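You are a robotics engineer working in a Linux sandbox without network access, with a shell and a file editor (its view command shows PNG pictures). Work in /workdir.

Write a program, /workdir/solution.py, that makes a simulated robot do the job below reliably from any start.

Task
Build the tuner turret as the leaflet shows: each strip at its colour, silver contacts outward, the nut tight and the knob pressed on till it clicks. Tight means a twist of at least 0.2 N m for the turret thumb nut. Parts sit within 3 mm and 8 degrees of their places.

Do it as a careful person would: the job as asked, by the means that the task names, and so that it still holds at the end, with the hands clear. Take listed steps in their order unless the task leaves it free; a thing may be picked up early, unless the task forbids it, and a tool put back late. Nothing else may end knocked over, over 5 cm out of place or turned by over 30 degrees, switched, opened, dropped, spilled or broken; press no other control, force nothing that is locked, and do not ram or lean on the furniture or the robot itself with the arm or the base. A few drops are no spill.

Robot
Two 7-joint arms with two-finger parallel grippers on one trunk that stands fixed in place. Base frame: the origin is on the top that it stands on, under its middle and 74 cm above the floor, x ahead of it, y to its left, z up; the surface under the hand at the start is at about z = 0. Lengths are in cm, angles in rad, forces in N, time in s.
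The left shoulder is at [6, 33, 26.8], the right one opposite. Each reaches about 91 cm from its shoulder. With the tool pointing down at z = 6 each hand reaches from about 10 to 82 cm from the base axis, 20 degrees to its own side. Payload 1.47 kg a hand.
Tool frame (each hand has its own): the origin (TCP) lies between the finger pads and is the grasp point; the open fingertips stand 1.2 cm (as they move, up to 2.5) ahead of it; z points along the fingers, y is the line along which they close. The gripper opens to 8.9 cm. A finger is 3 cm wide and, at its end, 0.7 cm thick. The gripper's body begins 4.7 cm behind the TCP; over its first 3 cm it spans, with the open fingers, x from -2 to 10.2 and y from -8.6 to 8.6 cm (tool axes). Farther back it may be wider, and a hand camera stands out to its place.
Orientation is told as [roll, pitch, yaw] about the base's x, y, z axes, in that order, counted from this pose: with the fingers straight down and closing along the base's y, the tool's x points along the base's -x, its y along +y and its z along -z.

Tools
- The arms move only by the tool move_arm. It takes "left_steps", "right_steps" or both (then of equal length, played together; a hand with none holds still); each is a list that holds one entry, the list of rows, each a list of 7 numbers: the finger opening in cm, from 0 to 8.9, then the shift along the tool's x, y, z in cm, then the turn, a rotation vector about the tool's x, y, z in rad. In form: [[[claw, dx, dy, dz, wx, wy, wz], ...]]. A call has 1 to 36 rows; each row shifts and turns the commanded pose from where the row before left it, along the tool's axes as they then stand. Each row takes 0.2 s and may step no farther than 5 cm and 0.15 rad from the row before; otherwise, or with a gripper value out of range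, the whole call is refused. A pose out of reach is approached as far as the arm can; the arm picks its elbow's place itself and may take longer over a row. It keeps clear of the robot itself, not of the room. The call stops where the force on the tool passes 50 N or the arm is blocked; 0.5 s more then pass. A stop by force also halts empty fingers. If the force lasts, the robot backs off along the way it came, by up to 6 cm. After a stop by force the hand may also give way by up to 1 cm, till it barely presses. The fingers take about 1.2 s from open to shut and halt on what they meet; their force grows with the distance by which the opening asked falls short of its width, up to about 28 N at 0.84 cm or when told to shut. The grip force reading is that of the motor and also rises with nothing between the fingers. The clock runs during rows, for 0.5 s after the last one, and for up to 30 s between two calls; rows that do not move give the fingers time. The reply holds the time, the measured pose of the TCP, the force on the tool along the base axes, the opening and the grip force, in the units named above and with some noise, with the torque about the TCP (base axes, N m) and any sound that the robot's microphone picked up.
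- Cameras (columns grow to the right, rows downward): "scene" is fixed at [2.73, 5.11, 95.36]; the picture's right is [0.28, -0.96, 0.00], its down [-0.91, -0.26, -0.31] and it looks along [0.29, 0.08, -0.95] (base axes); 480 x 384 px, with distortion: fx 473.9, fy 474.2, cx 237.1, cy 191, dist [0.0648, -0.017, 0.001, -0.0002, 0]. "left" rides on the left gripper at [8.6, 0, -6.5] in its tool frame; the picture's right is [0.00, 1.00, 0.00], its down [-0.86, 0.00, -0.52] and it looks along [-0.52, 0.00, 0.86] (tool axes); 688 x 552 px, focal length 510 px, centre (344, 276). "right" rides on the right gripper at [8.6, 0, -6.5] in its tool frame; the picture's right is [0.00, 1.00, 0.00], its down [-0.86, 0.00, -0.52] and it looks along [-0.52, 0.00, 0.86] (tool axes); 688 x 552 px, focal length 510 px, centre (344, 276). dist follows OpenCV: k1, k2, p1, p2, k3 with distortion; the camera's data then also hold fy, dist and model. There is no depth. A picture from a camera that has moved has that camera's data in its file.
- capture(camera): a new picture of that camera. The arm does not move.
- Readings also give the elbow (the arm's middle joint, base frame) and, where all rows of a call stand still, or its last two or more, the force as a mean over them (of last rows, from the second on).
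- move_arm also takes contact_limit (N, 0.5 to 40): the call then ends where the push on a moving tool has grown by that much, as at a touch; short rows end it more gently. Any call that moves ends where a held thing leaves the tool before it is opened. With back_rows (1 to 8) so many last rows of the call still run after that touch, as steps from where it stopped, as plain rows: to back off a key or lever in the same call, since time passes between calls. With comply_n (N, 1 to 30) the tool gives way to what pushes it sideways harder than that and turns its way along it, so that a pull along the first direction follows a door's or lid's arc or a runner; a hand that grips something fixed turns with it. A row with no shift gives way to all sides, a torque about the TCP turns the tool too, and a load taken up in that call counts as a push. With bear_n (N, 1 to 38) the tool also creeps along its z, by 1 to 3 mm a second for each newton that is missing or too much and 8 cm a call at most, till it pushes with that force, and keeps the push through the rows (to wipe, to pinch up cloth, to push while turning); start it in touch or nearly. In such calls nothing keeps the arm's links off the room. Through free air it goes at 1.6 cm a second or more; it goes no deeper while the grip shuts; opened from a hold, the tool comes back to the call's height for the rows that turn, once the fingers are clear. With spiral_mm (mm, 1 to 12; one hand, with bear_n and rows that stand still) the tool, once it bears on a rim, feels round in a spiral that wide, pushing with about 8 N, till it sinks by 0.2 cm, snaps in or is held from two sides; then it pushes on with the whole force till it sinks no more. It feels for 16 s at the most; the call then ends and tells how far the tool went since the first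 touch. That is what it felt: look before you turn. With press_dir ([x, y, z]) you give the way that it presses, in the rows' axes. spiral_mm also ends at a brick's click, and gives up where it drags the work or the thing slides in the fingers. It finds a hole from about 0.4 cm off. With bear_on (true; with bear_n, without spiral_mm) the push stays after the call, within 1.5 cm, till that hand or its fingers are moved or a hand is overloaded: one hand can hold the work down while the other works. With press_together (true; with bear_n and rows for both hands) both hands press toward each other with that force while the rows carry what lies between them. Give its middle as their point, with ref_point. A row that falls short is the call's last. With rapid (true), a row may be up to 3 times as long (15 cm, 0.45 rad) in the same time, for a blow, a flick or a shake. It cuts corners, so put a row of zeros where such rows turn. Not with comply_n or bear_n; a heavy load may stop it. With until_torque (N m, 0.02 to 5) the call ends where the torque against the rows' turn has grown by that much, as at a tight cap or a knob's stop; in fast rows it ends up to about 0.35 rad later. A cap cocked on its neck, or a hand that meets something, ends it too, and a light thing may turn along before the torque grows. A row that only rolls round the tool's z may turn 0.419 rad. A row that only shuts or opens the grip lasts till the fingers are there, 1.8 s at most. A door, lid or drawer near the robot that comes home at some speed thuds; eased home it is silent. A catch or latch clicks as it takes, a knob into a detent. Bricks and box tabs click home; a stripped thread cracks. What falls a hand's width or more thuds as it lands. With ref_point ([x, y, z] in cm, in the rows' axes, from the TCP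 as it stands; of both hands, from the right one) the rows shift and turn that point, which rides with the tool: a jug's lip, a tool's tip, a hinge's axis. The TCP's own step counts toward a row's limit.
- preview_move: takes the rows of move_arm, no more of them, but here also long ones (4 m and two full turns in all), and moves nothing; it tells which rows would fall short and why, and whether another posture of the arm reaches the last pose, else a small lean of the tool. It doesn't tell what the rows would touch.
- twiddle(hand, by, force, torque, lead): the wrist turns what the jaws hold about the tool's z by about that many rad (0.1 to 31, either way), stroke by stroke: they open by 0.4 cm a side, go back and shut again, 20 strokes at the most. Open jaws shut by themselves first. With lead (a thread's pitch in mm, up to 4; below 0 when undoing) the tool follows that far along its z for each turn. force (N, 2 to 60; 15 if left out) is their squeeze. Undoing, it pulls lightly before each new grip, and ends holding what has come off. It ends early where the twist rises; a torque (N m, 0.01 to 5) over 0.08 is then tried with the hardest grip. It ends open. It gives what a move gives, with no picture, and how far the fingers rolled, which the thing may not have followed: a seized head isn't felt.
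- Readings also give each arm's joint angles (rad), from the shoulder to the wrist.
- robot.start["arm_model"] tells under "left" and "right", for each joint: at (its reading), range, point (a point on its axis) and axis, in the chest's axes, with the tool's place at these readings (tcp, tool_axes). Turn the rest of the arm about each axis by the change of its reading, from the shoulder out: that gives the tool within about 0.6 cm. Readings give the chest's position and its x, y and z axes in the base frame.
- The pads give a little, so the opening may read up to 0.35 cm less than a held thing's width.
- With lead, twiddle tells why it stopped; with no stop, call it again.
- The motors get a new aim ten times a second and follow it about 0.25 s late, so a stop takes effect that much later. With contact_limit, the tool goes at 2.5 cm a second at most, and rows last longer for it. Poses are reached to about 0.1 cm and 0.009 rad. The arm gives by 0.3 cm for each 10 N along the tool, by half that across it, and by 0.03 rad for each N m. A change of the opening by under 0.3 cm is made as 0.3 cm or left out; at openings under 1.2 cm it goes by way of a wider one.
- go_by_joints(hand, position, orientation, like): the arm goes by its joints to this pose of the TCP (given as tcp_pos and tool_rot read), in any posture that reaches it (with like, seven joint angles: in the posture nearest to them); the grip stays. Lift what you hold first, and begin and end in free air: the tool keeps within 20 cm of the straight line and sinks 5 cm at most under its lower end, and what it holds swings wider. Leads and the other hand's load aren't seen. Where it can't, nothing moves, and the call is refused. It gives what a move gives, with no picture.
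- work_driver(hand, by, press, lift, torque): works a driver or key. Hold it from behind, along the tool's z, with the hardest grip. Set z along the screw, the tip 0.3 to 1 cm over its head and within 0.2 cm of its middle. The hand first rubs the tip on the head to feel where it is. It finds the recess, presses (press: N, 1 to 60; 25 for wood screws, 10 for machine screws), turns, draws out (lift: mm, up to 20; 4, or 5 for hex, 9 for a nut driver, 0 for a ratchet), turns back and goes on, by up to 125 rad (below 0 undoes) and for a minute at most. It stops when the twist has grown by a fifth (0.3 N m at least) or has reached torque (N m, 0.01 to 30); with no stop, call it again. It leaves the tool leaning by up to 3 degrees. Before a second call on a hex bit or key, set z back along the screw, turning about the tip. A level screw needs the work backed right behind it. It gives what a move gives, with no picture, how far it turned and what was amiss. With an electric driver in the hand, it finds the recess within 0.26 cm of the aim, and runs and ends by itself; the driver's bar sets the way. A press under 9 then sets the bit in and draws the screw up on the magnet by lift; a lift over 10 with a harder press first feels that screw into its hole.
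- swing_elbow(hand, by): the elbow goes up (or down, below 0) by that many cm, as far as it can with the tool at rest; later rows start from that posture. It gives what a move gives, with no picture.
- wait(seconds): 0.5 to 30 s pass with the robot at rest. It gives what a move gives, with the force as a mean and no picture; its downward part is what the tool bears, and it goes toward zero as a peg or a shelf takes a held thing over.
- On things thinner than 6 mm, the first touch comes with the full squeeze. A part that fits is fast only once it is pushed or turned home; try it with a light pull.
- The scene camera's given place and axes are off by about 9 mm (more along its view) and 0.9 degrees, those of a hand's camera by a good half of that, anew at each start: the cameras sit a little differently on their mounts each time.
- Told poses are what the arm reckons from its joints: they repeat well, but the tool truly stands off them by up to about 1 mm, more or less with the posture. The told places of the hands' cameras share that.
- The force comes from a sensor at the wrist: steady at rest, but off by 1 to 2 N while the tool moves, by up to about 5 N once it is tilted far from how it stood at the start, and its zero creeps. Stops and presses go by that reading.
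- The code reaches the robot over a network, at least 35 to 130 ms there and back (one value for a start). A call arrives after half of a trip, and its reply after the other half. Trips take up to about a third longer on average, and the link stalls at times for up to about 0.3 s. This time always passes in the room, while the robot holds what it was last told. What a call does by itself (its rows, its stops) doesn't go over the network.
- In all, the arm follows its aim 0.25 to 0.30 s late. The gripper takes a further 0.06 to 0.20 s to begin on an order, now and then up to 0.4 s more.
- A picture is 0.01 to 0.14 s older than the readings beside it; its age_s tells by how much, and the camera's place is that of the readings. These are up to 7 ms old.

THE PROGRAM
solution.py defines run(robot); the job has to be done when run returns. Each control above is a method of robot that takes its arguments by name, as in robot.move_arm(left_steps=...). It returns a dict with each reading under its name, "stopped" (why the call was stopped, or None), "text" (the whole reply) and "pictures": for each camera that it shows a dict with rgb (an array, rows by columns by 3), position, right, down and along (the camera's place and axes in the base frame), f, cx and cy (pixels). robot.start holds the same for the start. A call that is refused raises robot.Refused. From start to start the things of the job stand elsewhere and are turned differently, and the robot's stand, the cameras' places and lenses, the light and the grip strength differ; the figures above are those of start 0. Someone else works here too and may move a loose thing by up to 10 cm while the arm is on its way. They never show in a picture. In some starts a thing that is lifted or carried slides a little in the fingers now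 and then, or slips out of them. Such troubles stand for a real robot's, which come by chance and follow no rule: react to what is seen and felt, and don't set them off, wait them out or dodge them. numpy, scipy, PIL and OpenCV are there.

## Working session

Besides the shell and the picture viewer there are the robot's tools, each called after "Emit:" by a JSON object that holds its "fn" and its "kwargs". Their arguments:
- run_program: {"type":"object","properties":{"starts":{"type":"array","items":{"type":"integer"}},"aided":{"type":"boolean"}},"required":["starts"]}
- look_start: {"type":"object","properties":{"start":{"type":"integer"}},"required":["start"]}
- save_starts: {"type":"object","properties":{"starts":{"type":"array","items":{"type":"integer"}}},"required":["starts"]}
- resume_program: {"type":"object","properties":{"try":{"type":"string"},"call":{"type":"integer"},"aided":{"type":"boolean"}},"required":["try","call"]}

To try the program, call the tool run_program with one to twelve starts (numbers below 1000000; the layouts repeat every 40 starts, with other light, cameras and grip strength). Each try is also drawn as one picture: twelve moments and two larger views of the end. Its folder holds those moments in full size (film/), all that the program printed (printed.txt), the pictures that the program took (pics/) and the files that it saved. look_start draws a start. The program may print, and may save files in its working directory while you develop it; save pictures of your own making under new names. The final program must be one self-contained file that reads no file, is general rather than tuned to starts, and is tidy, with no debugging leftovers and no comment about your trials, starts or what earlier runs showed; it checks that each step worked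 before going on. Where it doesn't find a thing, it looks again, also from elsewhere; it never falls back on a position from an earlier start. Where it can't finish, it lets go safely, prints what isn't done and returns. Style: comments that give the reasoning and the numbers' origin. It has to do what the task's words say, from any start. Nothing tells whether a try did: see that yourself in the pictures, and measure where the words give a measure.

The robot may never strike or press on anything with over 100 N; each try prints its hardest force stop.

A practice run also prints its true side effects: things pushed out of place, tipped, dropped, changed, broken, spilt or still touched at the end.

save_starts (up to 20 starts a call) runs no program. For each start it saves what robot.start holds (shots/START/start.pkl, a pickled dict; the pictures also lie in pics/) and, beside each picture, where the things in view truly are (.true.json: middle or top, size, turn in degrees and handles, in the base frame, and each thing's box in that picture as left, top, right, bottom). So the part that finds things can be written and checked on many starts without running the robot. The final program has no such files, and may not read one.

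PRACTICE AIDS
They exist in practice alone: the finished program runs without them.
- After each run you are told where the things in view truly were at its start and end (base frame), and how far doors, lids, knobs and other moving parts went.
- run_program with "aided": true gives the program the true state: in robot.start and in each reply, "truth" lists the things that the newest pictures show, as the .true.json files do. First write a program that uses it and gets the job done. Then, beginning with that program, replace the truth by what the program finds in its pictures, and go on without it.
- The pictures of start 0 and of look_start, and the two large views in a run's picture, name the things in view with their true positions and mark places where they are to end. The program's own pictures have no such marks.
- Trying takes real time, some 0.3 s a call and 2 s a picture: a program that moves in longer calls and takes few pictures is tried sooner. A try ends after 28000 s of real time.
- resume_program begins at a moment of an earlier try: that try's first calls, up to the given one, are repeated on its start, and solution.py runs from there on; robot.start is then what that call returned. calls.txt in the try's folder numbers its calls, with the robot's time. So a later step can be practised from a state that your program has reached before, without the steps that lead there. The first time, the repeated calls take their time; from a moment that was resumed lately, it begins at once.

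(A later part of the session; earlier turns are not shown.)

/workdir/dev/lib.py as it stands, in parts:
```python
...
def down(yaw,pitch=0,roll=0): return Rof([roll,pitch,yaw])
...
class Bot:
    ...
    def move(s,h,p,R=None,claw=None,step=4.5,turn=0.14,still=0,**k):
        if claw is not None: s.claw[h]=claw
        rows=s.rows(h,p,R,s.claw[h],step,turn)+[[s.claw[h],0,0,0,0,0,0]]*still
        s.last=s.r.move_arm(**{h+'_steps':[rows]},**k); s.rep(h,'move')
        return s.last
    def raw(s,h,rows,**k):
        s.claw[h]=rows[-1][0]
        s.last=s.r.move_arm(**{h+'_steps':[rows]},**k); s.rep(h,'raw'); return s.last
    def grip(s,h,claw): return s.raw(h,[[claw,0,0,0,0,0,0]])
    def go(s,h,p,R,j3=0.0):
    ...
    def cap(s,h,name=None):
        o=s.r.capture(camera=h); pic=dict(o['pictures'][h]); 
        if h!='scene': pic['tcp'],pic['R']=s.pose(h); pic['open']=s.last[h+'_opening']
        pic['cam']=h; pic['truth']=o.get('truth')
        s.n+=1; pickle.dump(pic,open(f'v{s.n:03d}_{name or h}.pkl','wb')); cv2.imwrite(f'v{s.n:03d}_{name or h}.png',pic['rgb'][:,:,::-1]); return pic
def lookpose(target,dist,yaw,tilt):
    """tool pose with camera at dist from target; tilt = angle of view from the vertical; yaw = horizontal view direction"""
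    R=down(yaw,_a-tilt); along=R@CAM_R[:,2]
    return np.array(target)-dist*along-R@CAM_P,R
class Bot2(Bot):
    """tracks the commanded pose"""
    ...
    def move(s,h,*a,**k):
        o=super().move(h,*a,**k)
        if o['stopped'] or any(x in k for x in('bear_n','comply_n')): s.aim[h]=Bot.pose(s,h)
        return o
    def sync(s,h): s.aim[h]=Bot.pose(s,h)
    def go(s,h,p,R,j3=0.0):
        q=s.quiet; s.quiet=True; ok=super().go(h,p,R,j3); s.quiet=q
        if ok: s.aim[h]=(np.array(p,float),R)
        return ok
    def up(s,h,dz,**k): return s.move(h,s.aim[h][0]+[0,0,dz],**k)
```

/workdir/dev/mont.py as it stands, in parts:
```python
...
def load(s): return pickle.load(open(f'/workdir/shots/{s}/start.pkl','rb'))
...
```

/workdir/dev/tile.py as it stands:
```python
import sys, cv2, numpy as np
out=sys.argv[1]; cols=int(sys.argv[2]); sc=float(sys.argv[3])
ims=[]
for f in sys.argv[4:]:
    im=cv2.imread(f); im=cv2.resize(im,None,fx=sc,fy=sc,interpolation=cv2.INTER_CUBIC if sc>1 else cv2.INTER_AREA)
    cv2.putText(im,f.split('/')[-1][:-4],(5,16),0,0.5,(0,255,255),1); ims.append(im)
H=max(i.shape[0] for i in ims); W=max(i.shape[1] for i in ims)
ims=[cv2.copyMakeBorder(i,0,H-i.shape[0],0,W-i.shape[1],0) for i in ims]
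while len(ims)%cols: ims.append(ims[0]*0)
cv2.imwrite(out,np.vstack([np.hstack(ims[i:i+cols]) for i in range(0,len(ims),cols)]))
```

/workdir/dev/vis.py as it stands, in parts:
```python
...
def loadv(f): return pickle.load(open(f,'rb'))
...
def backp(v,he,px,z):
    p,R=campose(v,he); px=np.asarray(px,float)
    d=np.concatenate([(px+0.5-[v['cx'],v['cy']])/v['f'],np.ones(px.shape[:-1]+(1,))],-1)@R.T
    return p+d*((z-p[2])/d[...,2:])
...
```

View /workdir/viz/t.png

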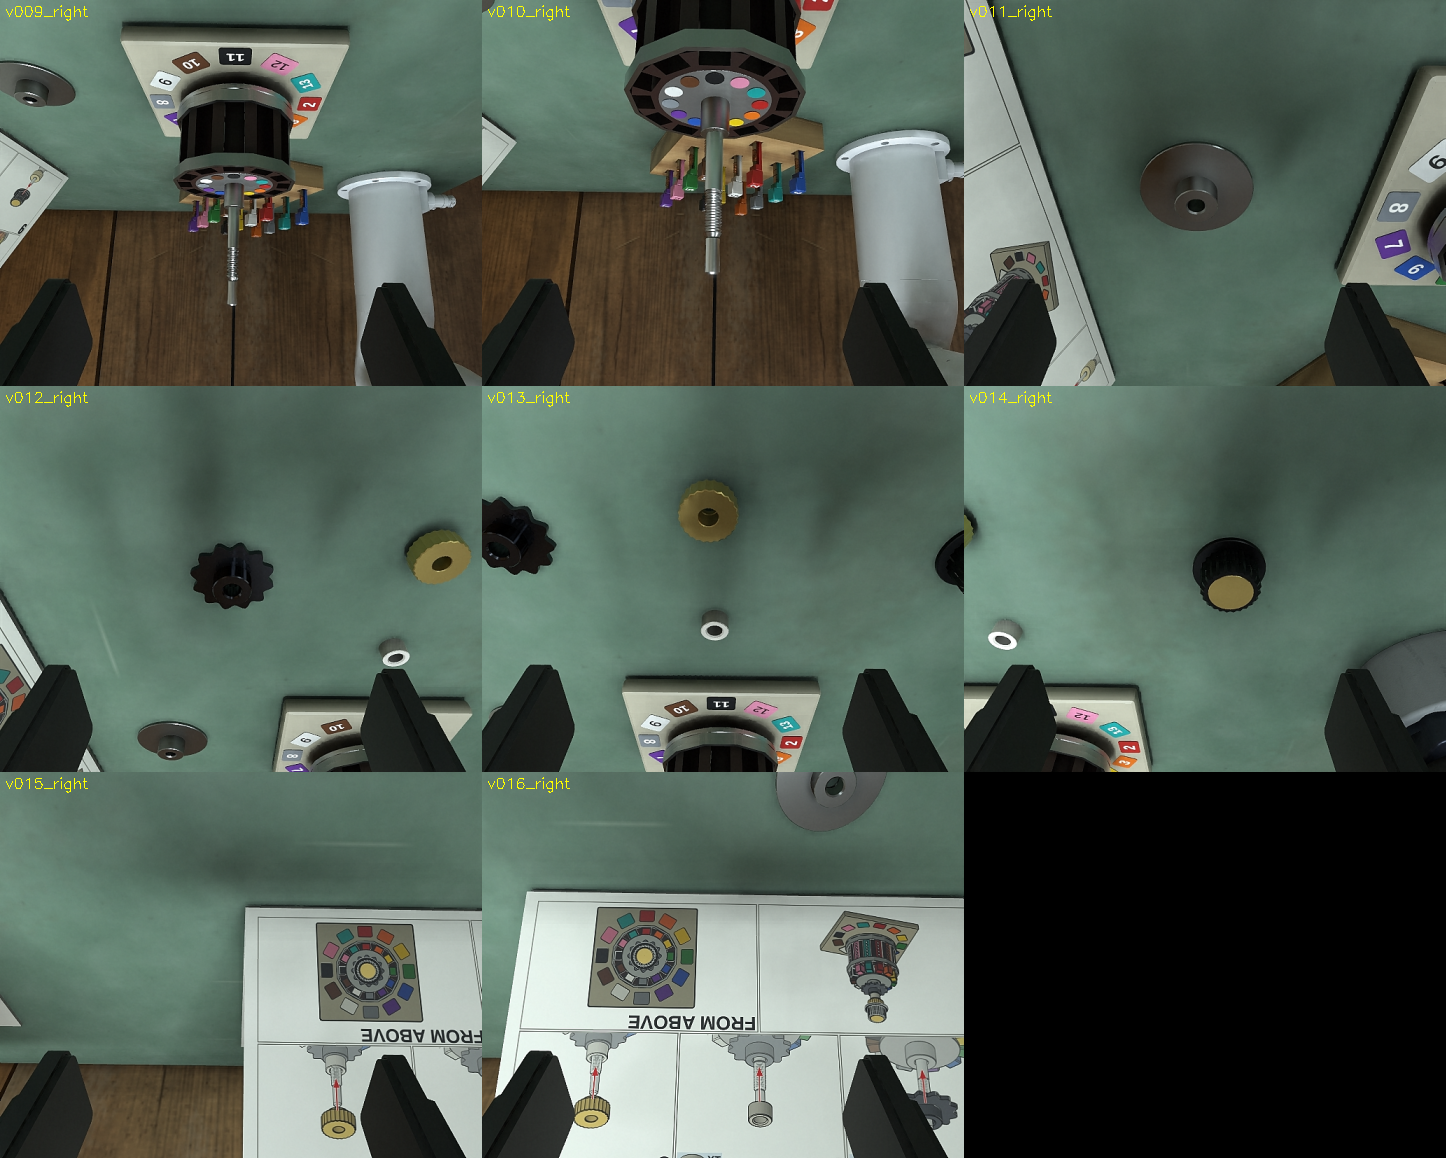

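```bash
cd /workdir; cat > /tmp/k.py <<'E'
import sys; sys.path.insert(0,'/workdir/dev')
from vis import *
v=loadv('/workdir/runs/005_start0/v014_right.pkl')
print(backp(v,np.zeros(7),[(1230-964)/.7,(592-386)/.7],2.0), backp(v,np.zeros(7),[(1229-964)/.7,(567-386)/.7],0.2))
v=loadv('/workdir/runs/005_start0/v013_right.pkl')
print(backp(v,np.zeros(7),[(708-482)/.7,(517-386)/.7],1.4))
E
python /tmp/k.py
cat > solution.py <<'E'
import sys; sys.path.insert(0,'/workdir/dev')
from vis import *
def run(robot):
    b=Bot2(robot); h='right'
    b.last=robot.wait(seconds=0.5); b.sync(h); b.claw[h]=5
    C=np.array([27.0,8.0]); R=down(np.pi/2)
    b.up(h,10)
    b.go(h,[15,-9,22],R); b.move(h,[15,-9,8],claw=5); v=b.cap(h)
    def find(v):
        im=v['rgb'].astype(float); m=((im[...,0]>im[...,2]*1.5)&(im[...,0]>80)).astype(np.uint8)
        n,l,s,c=cv2.connectedComponentsWithStats(m)
        k=min((i for i in range(1,n) if s[i,4]>500),key=lambda i:np.hypot(*(c[i]-[344,300])))
        ys,xs=np.nonzero(l==k); P=backp(v,np.zeros(7),np.c_[xs,ys],2.0); return (P.min(0)+P.max(0))/2
    a=find(v); print(a)
    b.go(h,[a[0],a[1],8],down(0)); a2=find(b.cap(h)); print(a2)
    b.go(h,[a[0],a[1],8],down(-np.pi/2)); a3=find(b.cap(h)); print(a3)
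    xy=((a+a3)/2)[:2]
    b.go(h,[*xy,8],R); b.move(h,[*xy,3.2],step=1); b.grip(h,0); b.cap(h); b.up(h,2,step=1); b.move(h,[*xy,24]); b.go(h,[*C,24],R); b.move(h,[*C,20]); b.cap(h)
    b.move(h,[*C,17],step=0.15,contact_limit=4); b.cap(h)
    for n in(6,10,15,20,26):
        o=b.raw(h,[[0,0,0,0,0,0,0]]*8,bear_n=n); print(o['text'][-400:])
    b.sync(h); b.cap(h)
    b.grip(h,4.5); b.up(h,4); b.cap(h)
    p,R=lookpose([27,8,14],16,np.pi/2,1.2); b.go(h,p,R); b.cap(h)
E
```

```text
[14.666 -9.045  2.   ] [14.623 -9.169  0.2  ]
[ 28.001 -11.794   1.4  ]
```

Emit:
{"fn": "resume_program", "kwargs": {"try": "011_start0", "call": 62}}

```text
start 0: the program ran to its end; ended at 325 s after 31 calls; force stops 0; side effects: none; picture: runs/012_start0/film.png
truly, at the start (base frame, cm): red channel strip middle [23.5, 24.4, 3.9], turned -115.0 degrees; orange channel strip middle [24.0, 37.4, 3.9], turned -115.0 degrees; yellow channel strip middle [26.8, 31.7, 3.9], turned -115.0 degrees; green channel strip middle [29.7, 26.0, 3.9], turned -115.0 degrees; blue channel strip middle [18.9, 26.5, 3.9], turned -115.0 degrees; purple channel strip middle [33.1, 33.2, 3.9], turned -115.0 degrees; grey channel strip middle [22.3, 33.8, 3.9], turned -115.0 degrees; white channel strip middle [25.1, 28.1, 3.9], turned -115.0 degrees; brown channel strip middle [28.0, 22.3, 3.9], turned -115.0 degrees; black channel strip middle [28.5, 35.3, 3.9], turned -115.0 degrees; pink channel strip middle [31.4, 29.6, 3.9], turned -115.0 degrees; teal channel strip middle [20.6, 30.2, 3.9], turned -115.0 degrees; retaining plate middle [42.8, 8.1, 0.7], turned 145.0 degrees; detent star middle [37.6, -10.2, 0.6], turned 19.0 degrees; nylon collar middle [27.4, -4.5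, 0.5], turned -37.0 degrees; turret thumb nut middle [27.7, -12.3, 0.7], turned 65.0 degrees
truly, at the end (base frame, cm): red channel strip middle [23.5, 24.4, 3.9], turned -115.0 degrees; orange channel strip middle [24.0, 37.4, 3.9], turned -115.0 degrees; yellow channel strip middle [26.8, 31.7, 3.9], turned -115.0 degrees; green channel strip middle [29.7, 26.0, 3.9], turned -115.0 degrees; blue channel strip middle [18.9, 26.5, 3.9], turned -115.0 degrees; purple channel strip middle [33.1, 33.2, 3.9], turned -115.0 degrees; grey channel strip middle [22.3, 33.8, 3.9], turned -115.0 degrees; white channel strip middle [25.1, 28.1, 3.9], turned -115.0 degrees; brown channel strip middle [28.0, 22.3, 3.9], turned -115.0 degrees; black channel strip middle [28.5, 35.3, 3.9], turned -115.0 degrees; pink channel strip middle [31.4, 29.6, 3.9], turned -115.0 degrees; teal channel strip middle [20.6, 30.2, 3.9], turned -115.0 degrees; retaining plate middle [27.0, 8.0, 10.4], turned 145.0 degrees; detent star middle [27.0, 8.0, 11.6], turned 22.0 degrees; nylon collar middle [27.1, 8.0, 12.7], turned -37.0 degrees; turret thumb nut middle [27.0, 8.0, 13.9], turned 44.0 degrees
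 g=28.2  
que: [-0.02, -0.03, 0.0]
right_opening: 2.9
right_grasp_force: 28.2
right_joint angles: [1.054, 0.019, 0.042, 2.161, 0.0, 0.955, 2.667]
right_elbow: [8.7, -27.8, 56.0]
right joints allow a turn about the tool's z of: [0.349, -5.585]
chest position: [-0.01, -0.02, 26.81]
chest axes: [[1.0, 0.0, 0.0], [0.0, 1.0, 0.0], [0.0, 0.0, 1.0]]
hardest press of base, trunk or arm so far: 108 N
stops so far: 1
raw t=313.8 p=[27.03, 8.07, 18.1] F=[-0.8, -1.5, 9.9] Tz=0.0 o=2.9 g=28.3  
[-0.1, 0.01, 0.0]
right_opening: 2.9
right_grasp_force: 28.3
right_joint angles: [1.054, 0.021, 0.044, 2.161, 0.0, 0.953, 2.667]
right_elbow: [8.7, -27.8, 56.0]
right joints allow a turn about the tool's z of: [0.349, -5.585]
chest position: [-0.01, -0.02, 26.81]
chest axes: [[1.0, 0.0, 0.0001], [0.0, 1.0, 0.0], [-0.0001, 0.0, 1.0]]
hardest press of base, trunk or arm so far: 108 N
stops so far: 1
raw t=315.9 p=[27.03, 8.08, 18.09] F=[-2.6, -4.9, 15.6] Tz=-0.01 o=2.9 g=27.9  
03, -0.01]
right_opening: 2.9
right_grasp_force: 27.9
right_joint angles: [1.054, 0.021, 0.044, 2.161, 0.0, 0.953, 2.667]
right_elbow: [8.7, -27.8, 56.0]
right joints allow a turn about the tool's z of: [0.349, -5.585]
chest position: [-0.01, -0.02, 26.81]
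chest axes: [[1.0, 0.0, 0.0001], [0.0, 1.0, 0.0001], [-0.0001, -0.0001, 1.0]]
hardest press of base, trunk or arm so far: 108 N
stops so far: 1
raw t=318.1 p=[27.03, 8.08, 18.08] F=[-3.5, -6.9, 19.5] Tz=-0.01 o=2.9 g=28.2  
08, -0.01]
right_opening: 2.9
right_grasp_force: 28.2
right_joint angles: [1.054, 0.021, 0.044, 2.161, 0.0, 0.951, 2.667]
right_elbow: [8.7, -27.8, 56.0]
right joints allow a turn about the tool's z of: [0.349, -5.585]
chest position: [-0.01, -0.02, 26.81]
chest axes: [[1.0, 0.0, 0.0002], [0.0, 1.0, 0.0001], [-0.0002, -0.0001, 1.0]]
hardest press of base, trunk or arm so far: 108 N
stops so far: 1
raw t=320.3 p=[27.01, 8.05, 18.0] F=[-7.1, -11.8, 25.9] Tz=0.01 o=2.9 g=28.0  ['heard: snap']
ht_opening: 2.9
right_grasp_force: 28.0
right_joint angles: [1.052, 0.021, 0.045, 2.164, 0.002, 0.948, 2.665]
right_elbow: [8.7, -27.8, 56.0]
right joints allow a turn about the tool's z of: [0.349, -5.585]
chest position: [-0.02, -0.02, 26.81]
chest axes: [[1.0, 0.0, 0.0003], [0.0, 1.0, 0.0001], [-0.0003, -0.0001, 1.0]]
heard: snap
hardest press of base, trunk or arm so far: 108 N
stops so far: 1
raw t=322.0 p=[27.01, 8.05, 18.0] F=[-0.3, -0.2, 0.2] Tz=0.0 o=4.52 g=0.1  
move t=322.8 p=[26.99, 8.06, 20.63] F=[-0.3, -0.1, -0.1] Tz=0.0 o=4.52 g=0.2
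```

```bash
cd /workdir; cat runs/012_start0/printed.txt | cut -c1-260 | head -40; echo ......; cut -c1-300 runs/011_start0/printed.txt; python dev/tile.py viz/t.png 3 0.7 runs/012_start0/v*.png; cat runs/012_start0/calls.txt | sed -n 1,8p
```

```text
move t=278.0 p=[27.02, 7.99, 26.18] F=[-0.2, -0.1, -0.1] Tz=-0.01 o=4.95 g=0.1  
move t=284.4 p=[14.95, -9.01, 8.07] F=[0.1, 0.3, 0.0] Tz=0.0 o=4.95 g=0.1  
[15.257 -8.953  2.   ]
[ 14.586 -10.428   2.   ]
[13.73  -9.917  2.   ]
move t=299.1 p=[14.46, -9.44, 3.17] F=[0.0, -0.5, -0.4] Tz=0.0 o=4.95 g=0.0  
raw t=300.4 p=[14.48, -9.44, 3.22] F=[-0.3, -0.1, 0.8] Tz=-0.01 o=2.9 g=28.1  
move t=301.5 p=[14.44, -9.5, 5.18] F=[-0.3, -0.3, -0.7] Tz=-0.01 o=2.9 g=28.1  
move t=303.1 p=[14.43, -9.5, 23.96] F=[-0.2, 0.1, -0.3] Tz=-0.01 o=2.9 g=27.7  
move t=305.6 p=[27.05, 7.95, 19.94] F=[-0.5, -0.2, -0.2] Tz=0.0 o=2.9 g=28.0  
move t=309.3 p=[27.03, 8.04, 18.12] F=[-0.3, -0.1, 0.9] Tz=0.0 o=2.9 g=27.7 stopped in row 15 (right hand): the force on the tool changed by as mu 
raw t=311.6 p=[27.03, 8.06, 18.11] F=[0.2, 0.6, 4.8] Tz=0.0 o=2.9 g=28.2  
que: [-0.02, -0.03, 0.0]
right_opening: 2.9
right_grasp_force: 28.2
right_joint angles: [1.054, 0.019, 0.042, 2.161, 0.0, 0.955, 2.667]
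right_elbow: [8.7, -27.8, 56.0]
right joints allow a turn about the tool's z of: [0.349, -5.585]
chest position: [-0.01, -0.02, 26.81]
chest axes: [[1.0, 0.0, 0.0], [0.0, 1.0, 0.0], [0.0, 0.0, 1.0]]
hardest press of base, trunk or arm so far: 108 N
stops so far: 1
raw t=313.8 p=[27.03, 8.07, 18.1] F=[-0.8, -1.5, 9.9] Tz=0.0 o=2.9 g=28.3  
[-0.1, 0.01, 0.0]
right_opening: 2.9
right_grasp_force: 28.3
right_joint angles: [1.054, 0.021, 0.044, 2.161, 0.0, 0.953, 2.667]
right_elbow: [8.7, -27.8, 56.0]
right joints allow a turn about the tool's z of: [0.349, -5.585]
chest position: [-0.01, -0.02, 26.81]
chest axes: [[1.0, 0.0, 0.0001], [0.0, 1.0, 0.0], [-0.0001, 0.0, 1.0]]
hardest press of base, trunk or arm so far: 108 N
stops so far: 1
raw t=315.9 p=[27.03, 8.08, 18.09] F=[-2.6, -4.9, 15.6] Tz=-0.01 o=2.9 g=27.9  
03, -0.01]
right_opening: 2.9
right_grasp_force: 27.9
right_joint angles: [1.054, 0.021, 0.044, 2.161, 0.0, 0.953, 2.667]
right_elbow: [8.7, -27.8, 56.0]
right joints allow a turn about the tool's z of: [0.349, -5.585]
......
plate
raw t=15.3 p=[42.79, 8.09, 2.97] F=[-0.2, -0.1, 0.2] Tz=0.0 o=2.15 g=28.3  
move t=25.8 p=[27.02, 8.01, 16.96] F=[-0.2, -0.1, -0.5] Tz=0.0 o=2.15 g=27.5  
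move t=30.5 p=[27.02, 8.02, 12.64] F=[-0.3, -0.1, 0.6] Tz=0.0 o=2.15 g=27.6 stopped in row 20 (right hand): the force on the tool changed by as mu 
star
raw t=39.2 p=[37.57, -10.18, 2.92] F=[0.1, 0.0, 0.3] Tz=0.0 o=1.85 g=27.9  
move t=49.7 p=[27.03, 7.95, 16.98] F=[0.0, 0.2, -0.4] Tz=0.0 o=1.85 g=27.6  
move t=53.2 p=[27.0, 8.04, 13.97] F=[0.1, -0.3, 0.5] Tz=0.0 o=1.85 g=27.5 stopped in row 14 (right hand): the force on the tool changed by as mu 
collar
raw t=61.6 p=[27.41, -4.47, 2.71] F=[0.1, -0.1, -0.1] Tz=0.0 o=1.55 g=28.2  
move t=71.9 p=[26.99, 7.96, 16.66] F=[-0.2, 0.0, 0.1] Tz=0.01 o=1.55 g=27.5  
move t=74.4 p=[27.02, 8.03, 14.97] F=[0.1, 0.0, 0.7] Tz=0.0 o=1.55 g=28.4 stopped in row 9 (right hand): the force on the tool changed by as muc 
nut
raw t=83.8 p=[27.72, -12.23, 2.99] F=[0.4, 0.0, 0.3] Tz=0.0 o=2.61 g=27.5  
move t=93.8 p=[27.01, 7.98, 16.98] F=[-0.2, 1.1, -0.2] Tz=0.02 o=2.61 g=28.0 stopped in row 20 (right hand): the force on the tool changed by as mu 
tw t=155.7 p=[27.05, 7.99, 16.6] F=[-0.1, 0.0, 0.0] Tz=0.0 o=3.89 g=0.0  ['fingers rolled: 14.992', 'strokes: 6']
[0.003, -0.007, 2.278] 1.97
tw t=216.5 p=[27.07, 7.96, 16.31] F=[-0.2, -0.1, 0.1] Tz=-0.01 o=3.89 g=0.1  ['fingers rolled: 14.992', 'strokes: 6']
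[-0.016, -0.016, 2.992] 1.243
tw t=263.3 p=[27.05, 8.0, 16.17] F=[-0.1, -0.1, 0.0] Tz=-0.01 o=3.83 g=0.1 the twist at the wrist rose to the torque asked for ['fingers rolled: 8.133', 'strokes: 5']
[-0.01, 0.016, -1.112] -0.927
tw t=275.6 p=[27.05, 8.01, 16.15] F=[0.2, -0.2, -0.2] Tz=0.0 o=3.89 g=0.1 the twist at the wrist rose to the torque asked for ['fingers rolled: 0.017', 'strokes: 2']
[-0.009, 0.016, -1.143] -0.894
1 4.7 s go_by_joints
2 10.9 s go_by_joints
3 12.2 s move_arm
4 12.3 s capture
5 13.9 s move_arm
6 15.3 s move_arm
7 16.2 s move_arm
8 18.0 s move_arm
```

View /workdir/viz/t.png

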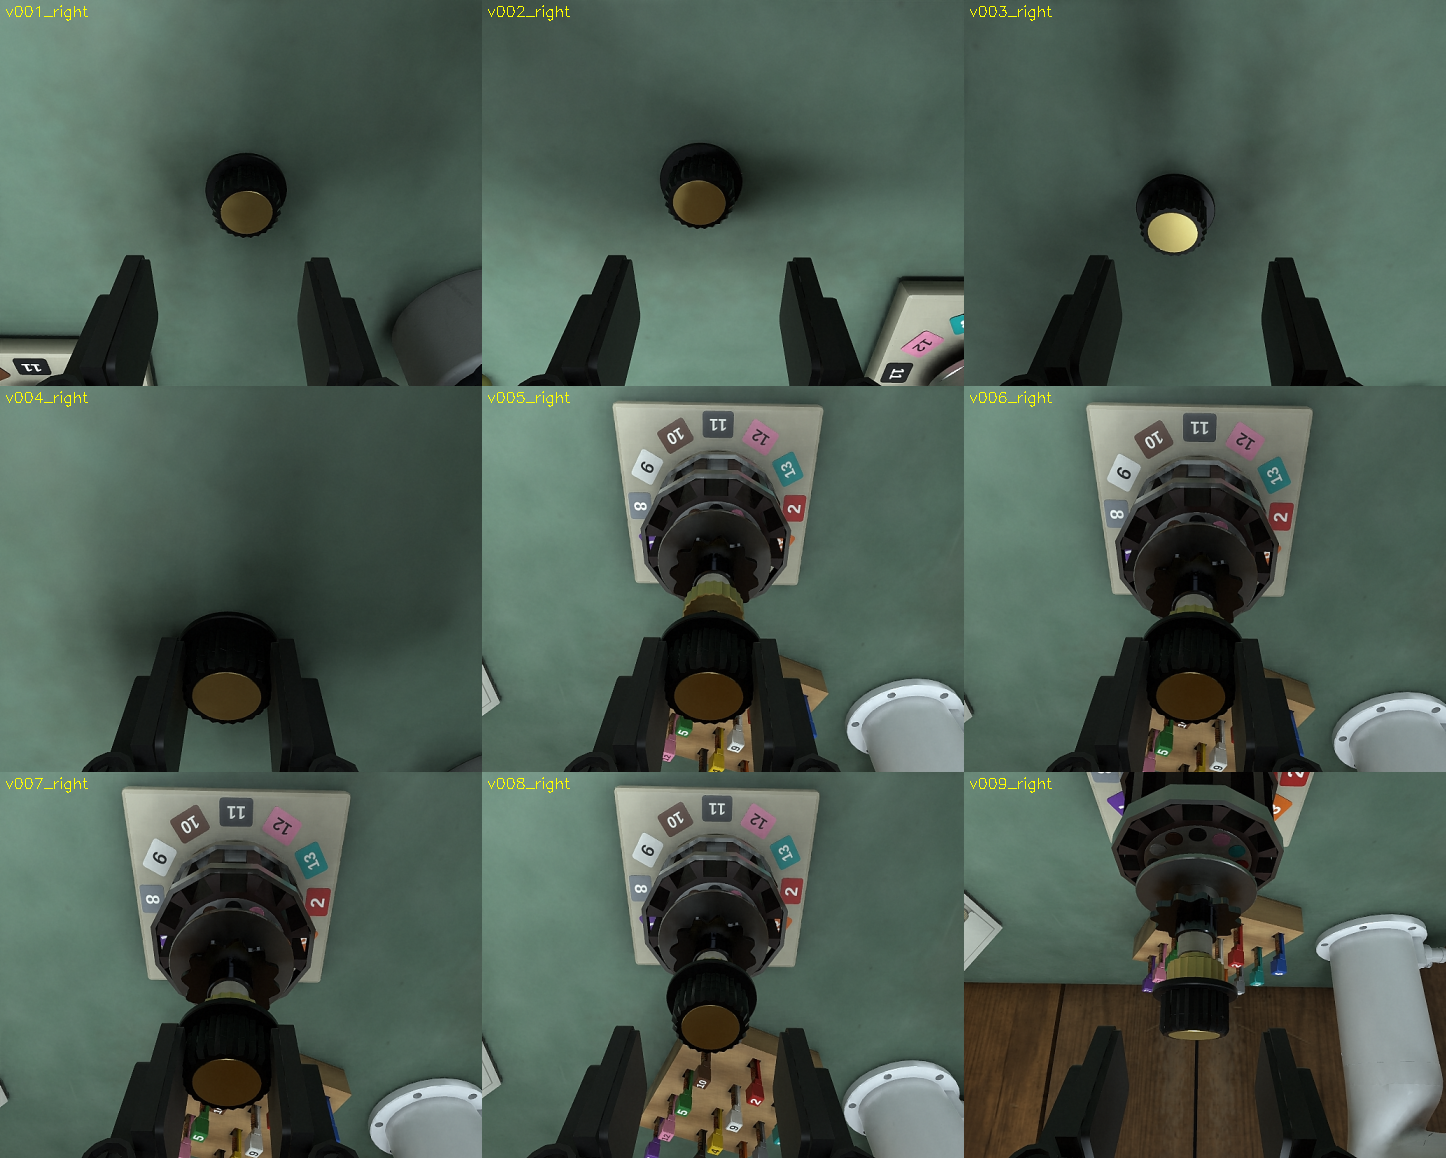

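```bash
cd /workdir; cat > solution.py <<'E'
def run(robot):
    print(robot.start['text'])
E
```

```text
(no output)
```

Emit:
{"fn": "resume_program", "kwargs": {"try": "011_start0", "call": 1}}

```text
start 0: the program ran to its end; ended at 5 s after 0 calls; force stops 0; side effects: none; picture: runs/013_start0/film.png
truly, at the start (base frame, cm): red channel strip middle [23.5, 24.4, 3.9], turned -115.0 degrees; orange channel strip middle [24.0, 37.4, 3.9], turned -115.0 degrees; yellow channel strip middle [26.8, 31.7, 3.9], turned -115.0 degrees; green channel strip middle [29.7, 26.0, 3.9], turned -115.0 degrees; blue channel strip middle [18.9, 26.5, 3.9], turned -115.0 degrees; purple channel strip middle [33.1, 33.2, 3.9], turned -115.0 degrees; grey channel strip middle [22.3, 33.8, 3.9], turned -115.0 degrees; white channel strip middle [25.1, 28.1, 3.9], turned -115.0 degrees; brown channel strip middle [28.0, 22.3, 3.9], turned -115.0 degrees; black channel strip middle [28.5, 35.3, 3.9], turned -115.0 degrees; pink channel strip middle [31.4, 29.6, 3.9], turned -115.0 degrees; teal channel strip middle [20.6, 30.2, 3.9], turned -115.0 degrees; retaining plate middle [42.8, 8.1, 0.7], turned 145.0 degrees; detent star middle [37.6, -10.2, 0.6], turned 19.0 degrees; nylon collar middle [27.4, -4.5, 0.5], turned -37.0 degrees; turret thumb nut middle [27.7, -12.3, 0.7], turned 65.0 degrees
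truly, at the end (base frame, cm): red channel strip middle [23.5, 24.4, 3.9], turned -115.0 degrees; orange channel strip middle [24.0, 37.4, 3.9], turned -115.0 degrees; yellow channel strip middle [26.8, 31.7, 3.9], turned -115.0 degrees; green channel strip middle [29.7, 26.0, 3.9], turned -115.0 degrees; blue channel strip middle [18.9, 26.5, 3.9], turned -115.0 degrees; purple channel strip middle [33.1, 33.2, 3.9], turned -115.0 degrees; grey channel strip middle [22.3, 33.8, 3.9], turned -115.0 degrees; white channel strip middle [25.1, 28.1, 3.9], turned -115.0 degrees; brown channel strip middle [28.0, 22.3, 3.9], turned -115.0 degrees; black channel strip middle [28.5, 35.3, 3.9], turned -115.0 degrees; pink channel strip middle [31.4, 29.6, 3.9], turned -115.0 degrees; teal channel strip middle [20.6, 30.2, 3.9], turned -115.0 degrees; retaining plate middle [42.8, 8.1, 0.7], turned 145.0 degrees; detent star middle [37.6, -10.2, 0.6], turned 19.0 degrees; nylon collar middle [27.4, -4.5, 0.5], turned -37.0 degrees; turret thumb nut middle [27.7, -12.3, 0.7], turned 65.0 degrees
time_s: 4.7
left_tcp_pos: [39.31, 40.77, 73.98]
left_tool_rot: [2.014, -1.307, -1.806]
left_ft_force: [-2.3, 0.3, -2.1]
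left_torque: [0.04, -0.27, -0.11]
left_opening: 8.88
left_grasp_force: 0.0
left_joint angles: [0.639, -0.742, -0.086, 1.791, 1.885, -0.803, 0.707]
left_elbow: [-6.53, 42.89, 52.02]
right_tcp_pos: [46.23, 2.32, 35.25]
right_tool_rot: [0.0, 0.0, 0.0]
right_ft_force: [0.3, -0.1, -0.1]
right_torque: [0.01, 0.04, -0.01]
right_opening: 8.88
right_grasp_force: 0.1
right_joint angles: [0.6, 0.211, 0.143, 1.424, -0.03, 1.506, -2.4]
right_elbow: [14.91, -26.0, 54.41]
the left forearm leant on something, up to 120 N
chest position: [-0.01, -0.02, 26.81]
chest axes: [[1.0, 0.0, 0.0], [0.0, 1.0, 0.0], [0.0, 0.0, 1.0]]
hardest press of base, trunk or arm so far: 108 N
stops so far: 1
stopped (left hand): the arm was blocked (forearm on something outside); the commanded pose is now the measured one
```

```bash
cd /workdir; mkdir -p src; cat > src/a_head.py <<'E'
import time

import cv2
import numpy as np
from scipy.optimize import least_squares
from scipy.spatial.transform import Rotation

PI = np.pi
UP = np.array([0.0, 0.0, 1.0])
HANDS = ("left", "right")


def turn(axis, angle):
    """Rotation matrices about base axis 0, 1 or 2, for one angle or an array of them."""
    angle = np.asarray(angle, float)
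    i, j = (axis + 1) % 3, (axis + 2) % 3
    R = np.zeros(angle.shape + (3, 3))
    R[..., axis, axis] = 1
    R[..., i, i] = R[..., j, j] = np.cos(angle)
    R[..., j, i] = np.sin(angle)
    R[..., i, j] = -np.sin(angle)
    return R


def rotation(vector):
    return cv2.Rodrigues(np.asarray(vector, float))[0]


def rotation_vector(R):
    return Rotation.from_matrix(R).as_rotvec()


def wrap(angle, period=2 * PI):
    return (angle + period / 2) % period - period / 2


def heading(angle):
    return np.array([np.cos(angle), np.sin(angle), 0.0])


def at_height(place, z):
    return np.array([place[0], place[1], z], float)


def norm(v):
    return np.linalg.norm(v, axis=-1)


TOOL_DOWN = np.diag([-1.0, 1.0, -1.0])      # the tool's axes at roll = pitch = yaw = 0


def tool_axes(yaw, pitch=0.0, roll=0.0):
    """The tool's axes; the camera then rides on the side that faces away from `yaw`."""
    return turn(2, yaw) @ turn(1, pitch) @ turn(0, roll) @ TOOL_DOWN


def tool_angles(R):
    return Rotation.from_matrix(R @ TOOL_DOWN).as_euler("xyz")
E
cat > src/b_arm.py <<'E'
# ---------------------------------------------------------------------------------------------
# The arms: kinematics and shape. The lengths are those of robot.start["arm_model"]. Both arms
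# are built alike; the left one reads its joints 1, 3, 5 and 7 with the opposite sign.
# ---------------------------------------------------------------------------------------------

SHOULDER = {"left": np.array([6.0, 33.0, 26.8]), "right": np.array([6.0, -33.0, 26.8])}
SIGN = {"left": np.array([-1, 1, -1, 1, -1, 1, -1]), "right": np.ones(7)}
UPPER_ARM = np.array([5.25, 0.0, 29.3])
FOREARM = np.array([-7.75, 0.0, 34.25])
WRIST = np.array([-7.6, 0.0, 24.7])
FLANGE = np.diag([-1.0, -1.0, 1.0])
JOINT_LOW = np.array([-3.054, -2.025, -3.054, -0.052, -3.054, -1.658, -3.054])
JOINT_HIGH = np.array([3.054, 2.059, 3.054, 3.159, 3.054, 3.107, 3.054])


def link_frames(hand, q):
    """Origins (n, 7, 3) and axes (n, 7, 3, 3) of links 1 to 6 and of the tool, for n postures."""
    q = np.atleast_2d(q)
    axes, R = [], np.eye(3)
    for joint in range(7):
        R = R @ turn(1 if joint % 2 else 2, q[:, joint])
        axes.append(R)
    shoulder = np.broadcast_to(SHOULDER[hand], (len(q), 3))
    elbow = shoulder + axes[2] @ UPPER_ARM
    wrist = elbow + axes[3] @ FOREARM
    axes[6] = axes[6] @ FLANGE
    origins = [shoulder, shoulder, shoulder, elbow, wrist, wrist, wrist + axes[5] @ WRIST]
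    return np.stack(origins, 1), np.stack(axes, 1)


def tool_pose(hand, q):
    origins, axes = link_frames(hand, q)
    return origins[0, 6], axes[0, 6]


def postures(hand, place, R, rolls):
    """All postures that reach a tool pose with the last joint at one of the angles `rolls`."""
    R6 = R @ FLANGE @ turn(2, -rolls)
    reach = place - R6 @ WRIST - SHOULDER[hand]
    a, b = norm(UPPER_ARM), norm(FOREARM)
    bend = (norm(reach) ** 2 - a * a - b * b) / (2 * a * b)
    ok = np.abs(bend) < 1
    R6, reach, rolls = R6[ok], reach[ok], rolls[ok]
    q4 = np.arccos(bend[ok]) + np.arctan2(UPPER_ARM[0], UPPER_ARM[2]) - np.arctan2(FOREARM[0], FOREARM[2])
    # The elbow may swivel round the line from shoulder to wrist. Joint 5's axis has to stand
    # square to joint 6's, which leaves two places on that circle.
    line = turn(1, -q4) @ UPPER_ARM + FOREARM
    line /= norm(line)[:, None]
    u = reach / norm(reach)[:, None]
    across = R6[:, :, 1] - u * (R6[:, :, 1] * u).sum(1, keepdims=True)
    cosine = -line[:, 2] * (R6[:, :, 1] * u).sum(1) / (line[:, 0] * norm(across) + 1e-12)
    across /= norm(across)[:, None] + 1e-12
    ok = np.abs(cosine) < 1
    sine = np.sqrt(np.clip(1 - cosine ** 2, 0, 1))
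    found = []
    for side in (1, -1):
        v = cosine[:, None] * across + side * sine[:, None] * np.cross(u, across)
        z = line[:, 2:] * u + line[:, :1] * v
        x = line[:, :1] * u - line[:, 2:] * v
        R4 = np.stack([x, np.cross(z, x), z], 2)
        W = R4.transpose(0, 2, 1) @ R6
        q5, q6 = np.arctan2(-W[:, 0, 1], W[:, 1, 1]), np.arctan2(-W[:, 2, 0], W[:, 2, 2])
        S = R4 @ turn(1, -q4)
        for s in (1, -1):
            found.append(np.stack([np.arctan2(s * S[:, 1, 2], s * S[:, 0, 2]),
                                   s * np.arccos(np.clip(S[:, 2, 2], -1, 1)),
                                   np.arctan2(s * S[:, 2, 1], -s * S[:, 2, 0]), q4, q5, q6, rolls], 1)[ok])
    q = np.vstack(found)
    return q[((q > JOINT_LOW) & (q < JOINT_HIGH)).all(1)]


def _balls(link, *pieces):
    """Rows of (link, x, y, z, radius) that fill the capsules (start, end, radius) of one link."""
    rows = []
    for start, end, radius in pieces:
        n = int(np.ceil(norm(np.subtract(end, start)) / (0.8 * radius))) + 1
        rows += [(link, *p, radius) for p in np.linspace(start, end, n)]
    return rows


# The links' outlines as balls in each link's own frame, measured in the cameras' pictures.
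ARM_BALLS = np.array(
    _balls(0, ((0, 0, -12), (0, 0, 0), 4.9), ((0, -3.7, 0), (0, -7.5, 0), 5.2))
    + _balls(1, ((0, -7.5, 4), (0, -7.5, 11), 5.0), ((0, -3.7, 11.5), (0, 0, 12), 5.2))
    + _balls(2, ((0, 0, 16), (5.25, 0, 29.3), 4.9), ((5.25, 4, 29.3), (5.25, 8, 29.3), 4.8))
    + _balls(3, ((-2.5, 8, 3.2), (-7.75, 7.5, 9.7), 4.6), ((-7.75, 3.7, 10.2), (-7.75, 0, 10.7), 4.7),
             ((-7.75, 0, 14.7), (-7.75, 0, 18.7), 4.5))
    + _balls(4, ((0, 0, -11.5), (0, 0, -11.5), 4.4), ((0, 3.5, -9), (0, 6.5, -5.5), 3.3),
             ((0, 6, -2.7), (0, 6, -2.7), 3.5), ((0, -1, 0), (0, 5, 0), 4.3))
    + _balls(5, ((-3.8, 0, 0), (-7.6, 0, 0), 4.4), ((-7.6, 0, 3.2), (-7.6, 0, 9.5), 4.2)))


def hand_balls(opening):
    """Rows of (x, y, z, radius) in the tool's frame: housing, knuckles, fingers and camera."""
    w = opening / 2
    rows = [(-3.8, 0, -11, 2.2), (8.9, 0, -6.9, 2.3), (6, 0, -9.7, 1.5)]
    for s in (1, -1):
        rows += [(0, 2 * s, -13, 3.3), (0, 2.6 * s, -9.5, 3.0), (0, s * (w / 2 + 3), -7, 2.3),
                 (0, s * (w + 2.3), -4.3, 2.3), (0, s * (w + 0.7), -1.5, 1.7), (0, s * (w + 0.4), 0.9, 1.6)]
    return np.array(rows)


def arm_balls(hand, q, tool_balls):
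    """Centres (n, m, 3), radii (m) and link numbers (m) of the arm with this outline of its tool."""
    balls = np.vstack([ARM_BALLS, np.c_[np.full(len(tool_balls), 6), tool_balls]])
    link = balls[:, 0].astype(int)
    origins, axes = link_frames(hand, q)
    return origins[:, link] + np.einsum("nmij,mj->nmi", axes[:, link], balls[:, 1:4]), balls[:, 4], link
E
cat > /tmp/t.py <<'E'
import pickle
exec(open('/workdir/src/a_head.py').read()); exec(open('/workdir/src/b_arm.py').read())
np.set_printoptions(precision=3,suppress=True,linewidth=200)
worst=0
for s in range(40):
    st=pickle.load(open(f'/workdir/shots/{s}/start.pkl','rb'))
    for h in HANDS:
        q=np.array(st[h+'_joint angles'])*SIGN[h]; p,R=tool_pose(h,q); r=st[h+'_tool_rot']
        e=norm(p-st[h+'_tcp_pos']); e2=norm(rotation_vector(R.T@tool_axes(r[2],r[1],r[0]))); worst=max(worst,e)
        Q=postures(h,p,R,np.array([q[6]]))
        if s<4 or e>.3: print(s,h,q,st[h+'_tcp_pos'],round(e,3),round(e2,4),np.abs(Q-q).max(1))
print(worst,len(ARM_BALLS))
q=np.array([0.639, -0.742, -0.086, 1.791, 1.885, -0.803, 0.707])*SIGN['left']
c,r,l=arm_balls('left',q,hand_balls(8.9)); y=c[0,:,1]+r; print(y.max(),l[y.argmax()],c[0,y.argmax()])
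E
python /tmp/t.py; grep -h "leant" runs/*/printed.txt | cut -c1-400
```

```text
0 left [ 0.785 -0.644 -0.262  2.176 -0.157  1.592 -2.569] [33.14, 43.95, 36.98] 0.007 0.0011 [3.142 0.   ]
0 right [ 0.6    0.213  0.143  1.424 -0.03   1.508 -2.4  ] [46.23, 2.33, 35.25] 0.098 0.0013 [0.    3.142]
1 left [ 0.944 -0.698 -0.424  2.166 -0.269  1.625 -2.546] [34.29, 40.96, 37.01] 0.022 0.0017 [3.142 0.   ]
1 right [ 0.461  0.148  0.248  1.529 -0.037  1.468 -2.433] [46.27, -0.28, 34.57] 0.087 0.002 [0.    3.142]
2 left [ 1.522 -0.639  0.023  2.498  0.016  1.283 -1.606] [6.59, 62.37, 26.48] 0.058 0.0017 [0.]
2 right [ 0.726  0.319  0.087  1.525 -0.03   1.299 -2.323] [45.7, 7.66, 26.58] 0.04 0.0016 [0.]
3 left [ 0.925 -0.848 -0.693  2.231 -0.499  1.62  -2.747] [36.81, 28.1, 33.08] 0.083 0.0019 [3.142 0.   ]
3 right [ 0.431  0.066  0.204  1.583 -0.014  1.494 -2.505] [46.09, -4.03, 36.14] 0.054 0.0011 [0.    3.142]
0.13118404381931703 43
54.37092778117737 2 [-2.182 49.571 51.468]
go like=[ 2.044 -0.686 -0.454  2.368 -0.66   1.382  2.943] t=24.7 left p=[36.17, 27.56, 27.38] r=[-0.213, 0.079, -1.119] F=[-0.3, 0.3, 0.4] T=[-0.04, -0.06, 0.0] o=8.87 g=0.0 q=[0.349, -0.401, -0.18, 2.267, -0.005, 1.487, 2.224] el=[-0.02, 36.19, 55.79] stopped (left hand): the arm was blocked (forearm on something outside); the commanded pose is now the measured one ['the left forearm leant on so
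go like=[ 1.33  -0.81  -0.055  2.616 -0.386  1.521  0.864] t=27.3 left p=[33.68, 24.32, 27.15] r=[-0.19, 0.087, -1.52] F=[-0.2, 0.1, 0.2] T=[-0.03, -0.04, 0.0] o=8.87 g=0.0 q=[0.372, -0.463, -0.047, 2.325, -0.03, 1.487, 1.967] el=[-1.69, 36.28, 55.4] stopped (left hand): the arm was blocked (forearm on something outside); the commanded pose is now the measured one ['the left forearm leant on somet
go like=[ 1.693 -0.556 -0.482  2.406 -0.433  1.354  1.033] t=35.5 left p=[29.4, 14.65, 26.05] r=[0.21, 0.103, 0.642] F=[-0.3, -0.1, 0.3] T=[0.02, -0.05, -0.01] o=8.87 g=0.0 q=[0.819, -0.419, -0.155, 2.318, -0.017, 1.464, -1.824] el=[1.69, 38.82, 55.69] stopped (left hand): the arm was blocked; the commanded pose is now the measured one ['the left forearm leant on something, up to 27 N', 'head pan,
go like=[-0.959 -0.414  0.     1.575  0.644  2.582  0.93 ] t=37.4 right p=[22.52, -36.12, 55.48] r=[-0.006, -0.754, 1.7] F=[-0.6, -0.3, 0.1] T=[0.03, -0.06, -0.06] o=8.87 g=0.0 q=[-0.922, -0.419, -0.024, 1.578, 0.644, 2.571, 0.948] el=[1.6, -27.39, 55.72]  ['the left forearm leant on something, up to 20 N', 'head pan, tilt: [-0.072, 1.094]', 'hardest press of base, trunk or arm so far: 56 N', 'sto
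go like=[ 1.168  0.018 -0.544  1.912 -0.008  1.618  1.31 ] t=41.8 left p=[36.8, 11.11, 25.65] r=[-0.396, -0.087, -2.437] F=[-0.8, 0.3, 0.0] T=[-0.04, -0.1, -0.03] o=8.87 g=0.0 q=[0.995, 0.017, -0.372, 1.911, -0.009, 1.62, 1.311] el=[10.5, 29.49, 56.01]  ['the left forearm leant on something, up to 13 N', 'head pan, tilt: [-0.072, 1.094]', 'hardest press of base, trunk or arm so far: 56 N', 'stops 
go like=[ 0.757 -0.593 -0.444  2.423 -0.272  1.158 -1.192] t=45.2 left p=[27.35, 10.2, 28.93] r=[-0.087, -0.175, -2.529] F=[-0.3, 0.2, 0.4] T=[-0.03, -0.06, 0.0] o=8.87 g=0.1 q=[0.763, -0.464, -0.045, 2.292, 0.129, 1.442, 1.304] el=[0.1, 38.98, 55.3] stopped (left hand): the arm was blocked (forearm on something outside); the commanded pose is now the measured one ['the left forearm leant on somet
go like=[ 0.535 -0.64  -0.075  2.446 -0.195  1.535  2.381] t=47.2 left p=[27.42, 10.66, 28.71] r=[-0.099, -0.157, -2.478] F=[-0.3, 0.1, 0.1] T=[-0.02, -0.05, -0.01] o=8.87 g=0.2 q=[0.639, -0.473, 0.054, 2.302, 0.155, 1.447, 1.311] el=[-1.11, 38.0, 55.29] stopped (left hand): the arm was blocked; the commanded pose is now the measured one ['the left forearm leant on something, up to 44 N', 'head pa
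go like=[ 0.094 -0.885  0.185  2.52   0.513  1.473  2.923] t=49.7 left p=[27.1, 12.37, 29.81] r=[-0.126, -0.178, -1.913] F=[-0.5, 0.2, 0.5] T=[-0.03, -0.07, 0.0] o=8.87 g=0.1 q=[0.431, -0.588, 0.136, 2.361, 0.276, 1.459, 1.716] el=[-5.09, 37.28, 54.1] stopped (left hand): the arm was blocked (forearm on something outside); the commanded pose is now the measured one ['the left forearm leant on some
go like=[ 1.259 -0.992  0.118  2.597 -0.257  1.48   1.556] t=51.7 left p=[25.71, 12.35, 29.6] r=[-0.105, -0.131, -2.012] F=[-0.4, 0.3, 0.3] T=[-0.04, -0.05, 0.0] o=8.87 g=0.0 q=[0.429, -0.628, 0.188, 2.382, 0.255, 1.471, 1.663] el=[-6.29, 37.5, 53.49] stopped (left hand): the arm was blocked (forearm on something outside); the commanded pose is now the measured one ['the left forearm leant on some
move t=97.8 p=[28.16, 22.48, 18.16] F=[-0.1, 0.0, -0.1] Tz=-0.01 o=2.81 g=0.0 stopped in row 2 (left hand): the arm was blocked; the commanded pose  ['the left forearm leant on something, up to 34 N']
move t=98.7 p=[28.28, 22.56, 17.68] F=[0.0, -0.2, 0.1] Tz=0.01 o=2.81 g=0.1 stopped in row 3 (left hand): the arm was blocked (forearm on somethin ['the left forearm leant on something, up to 33 N']
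raw t=99.9 p=[28.31, 22.58, 17.69] F=[0.0, -0.1, 0.0] Tz=0.01 o=0.0 g=22.5  ['the left forearm leant on something, up to 31 N']
move t=100.8 p=[28.42, 22.74, 17.41] F=[-0.1, -0.3, 0.1] Tz=0.0 o=0.0 g=22.5 stopped in row 2 (left hand): the arm was blocked (forearm on somethin ['the left forearm leant on something, up to 37 N']
move t=102.4 p=[28.43, 22.95, 17.48] F=[-0.2, -0.3, 0.0] Tz=0.01 o=0.0 g=22.3 stopped in row 2 (left hand): the arm was blocked (forearm on somethin ['the left forearm leant on something, up to 43 N']
the left forearm leant on something, up to 120 N
```

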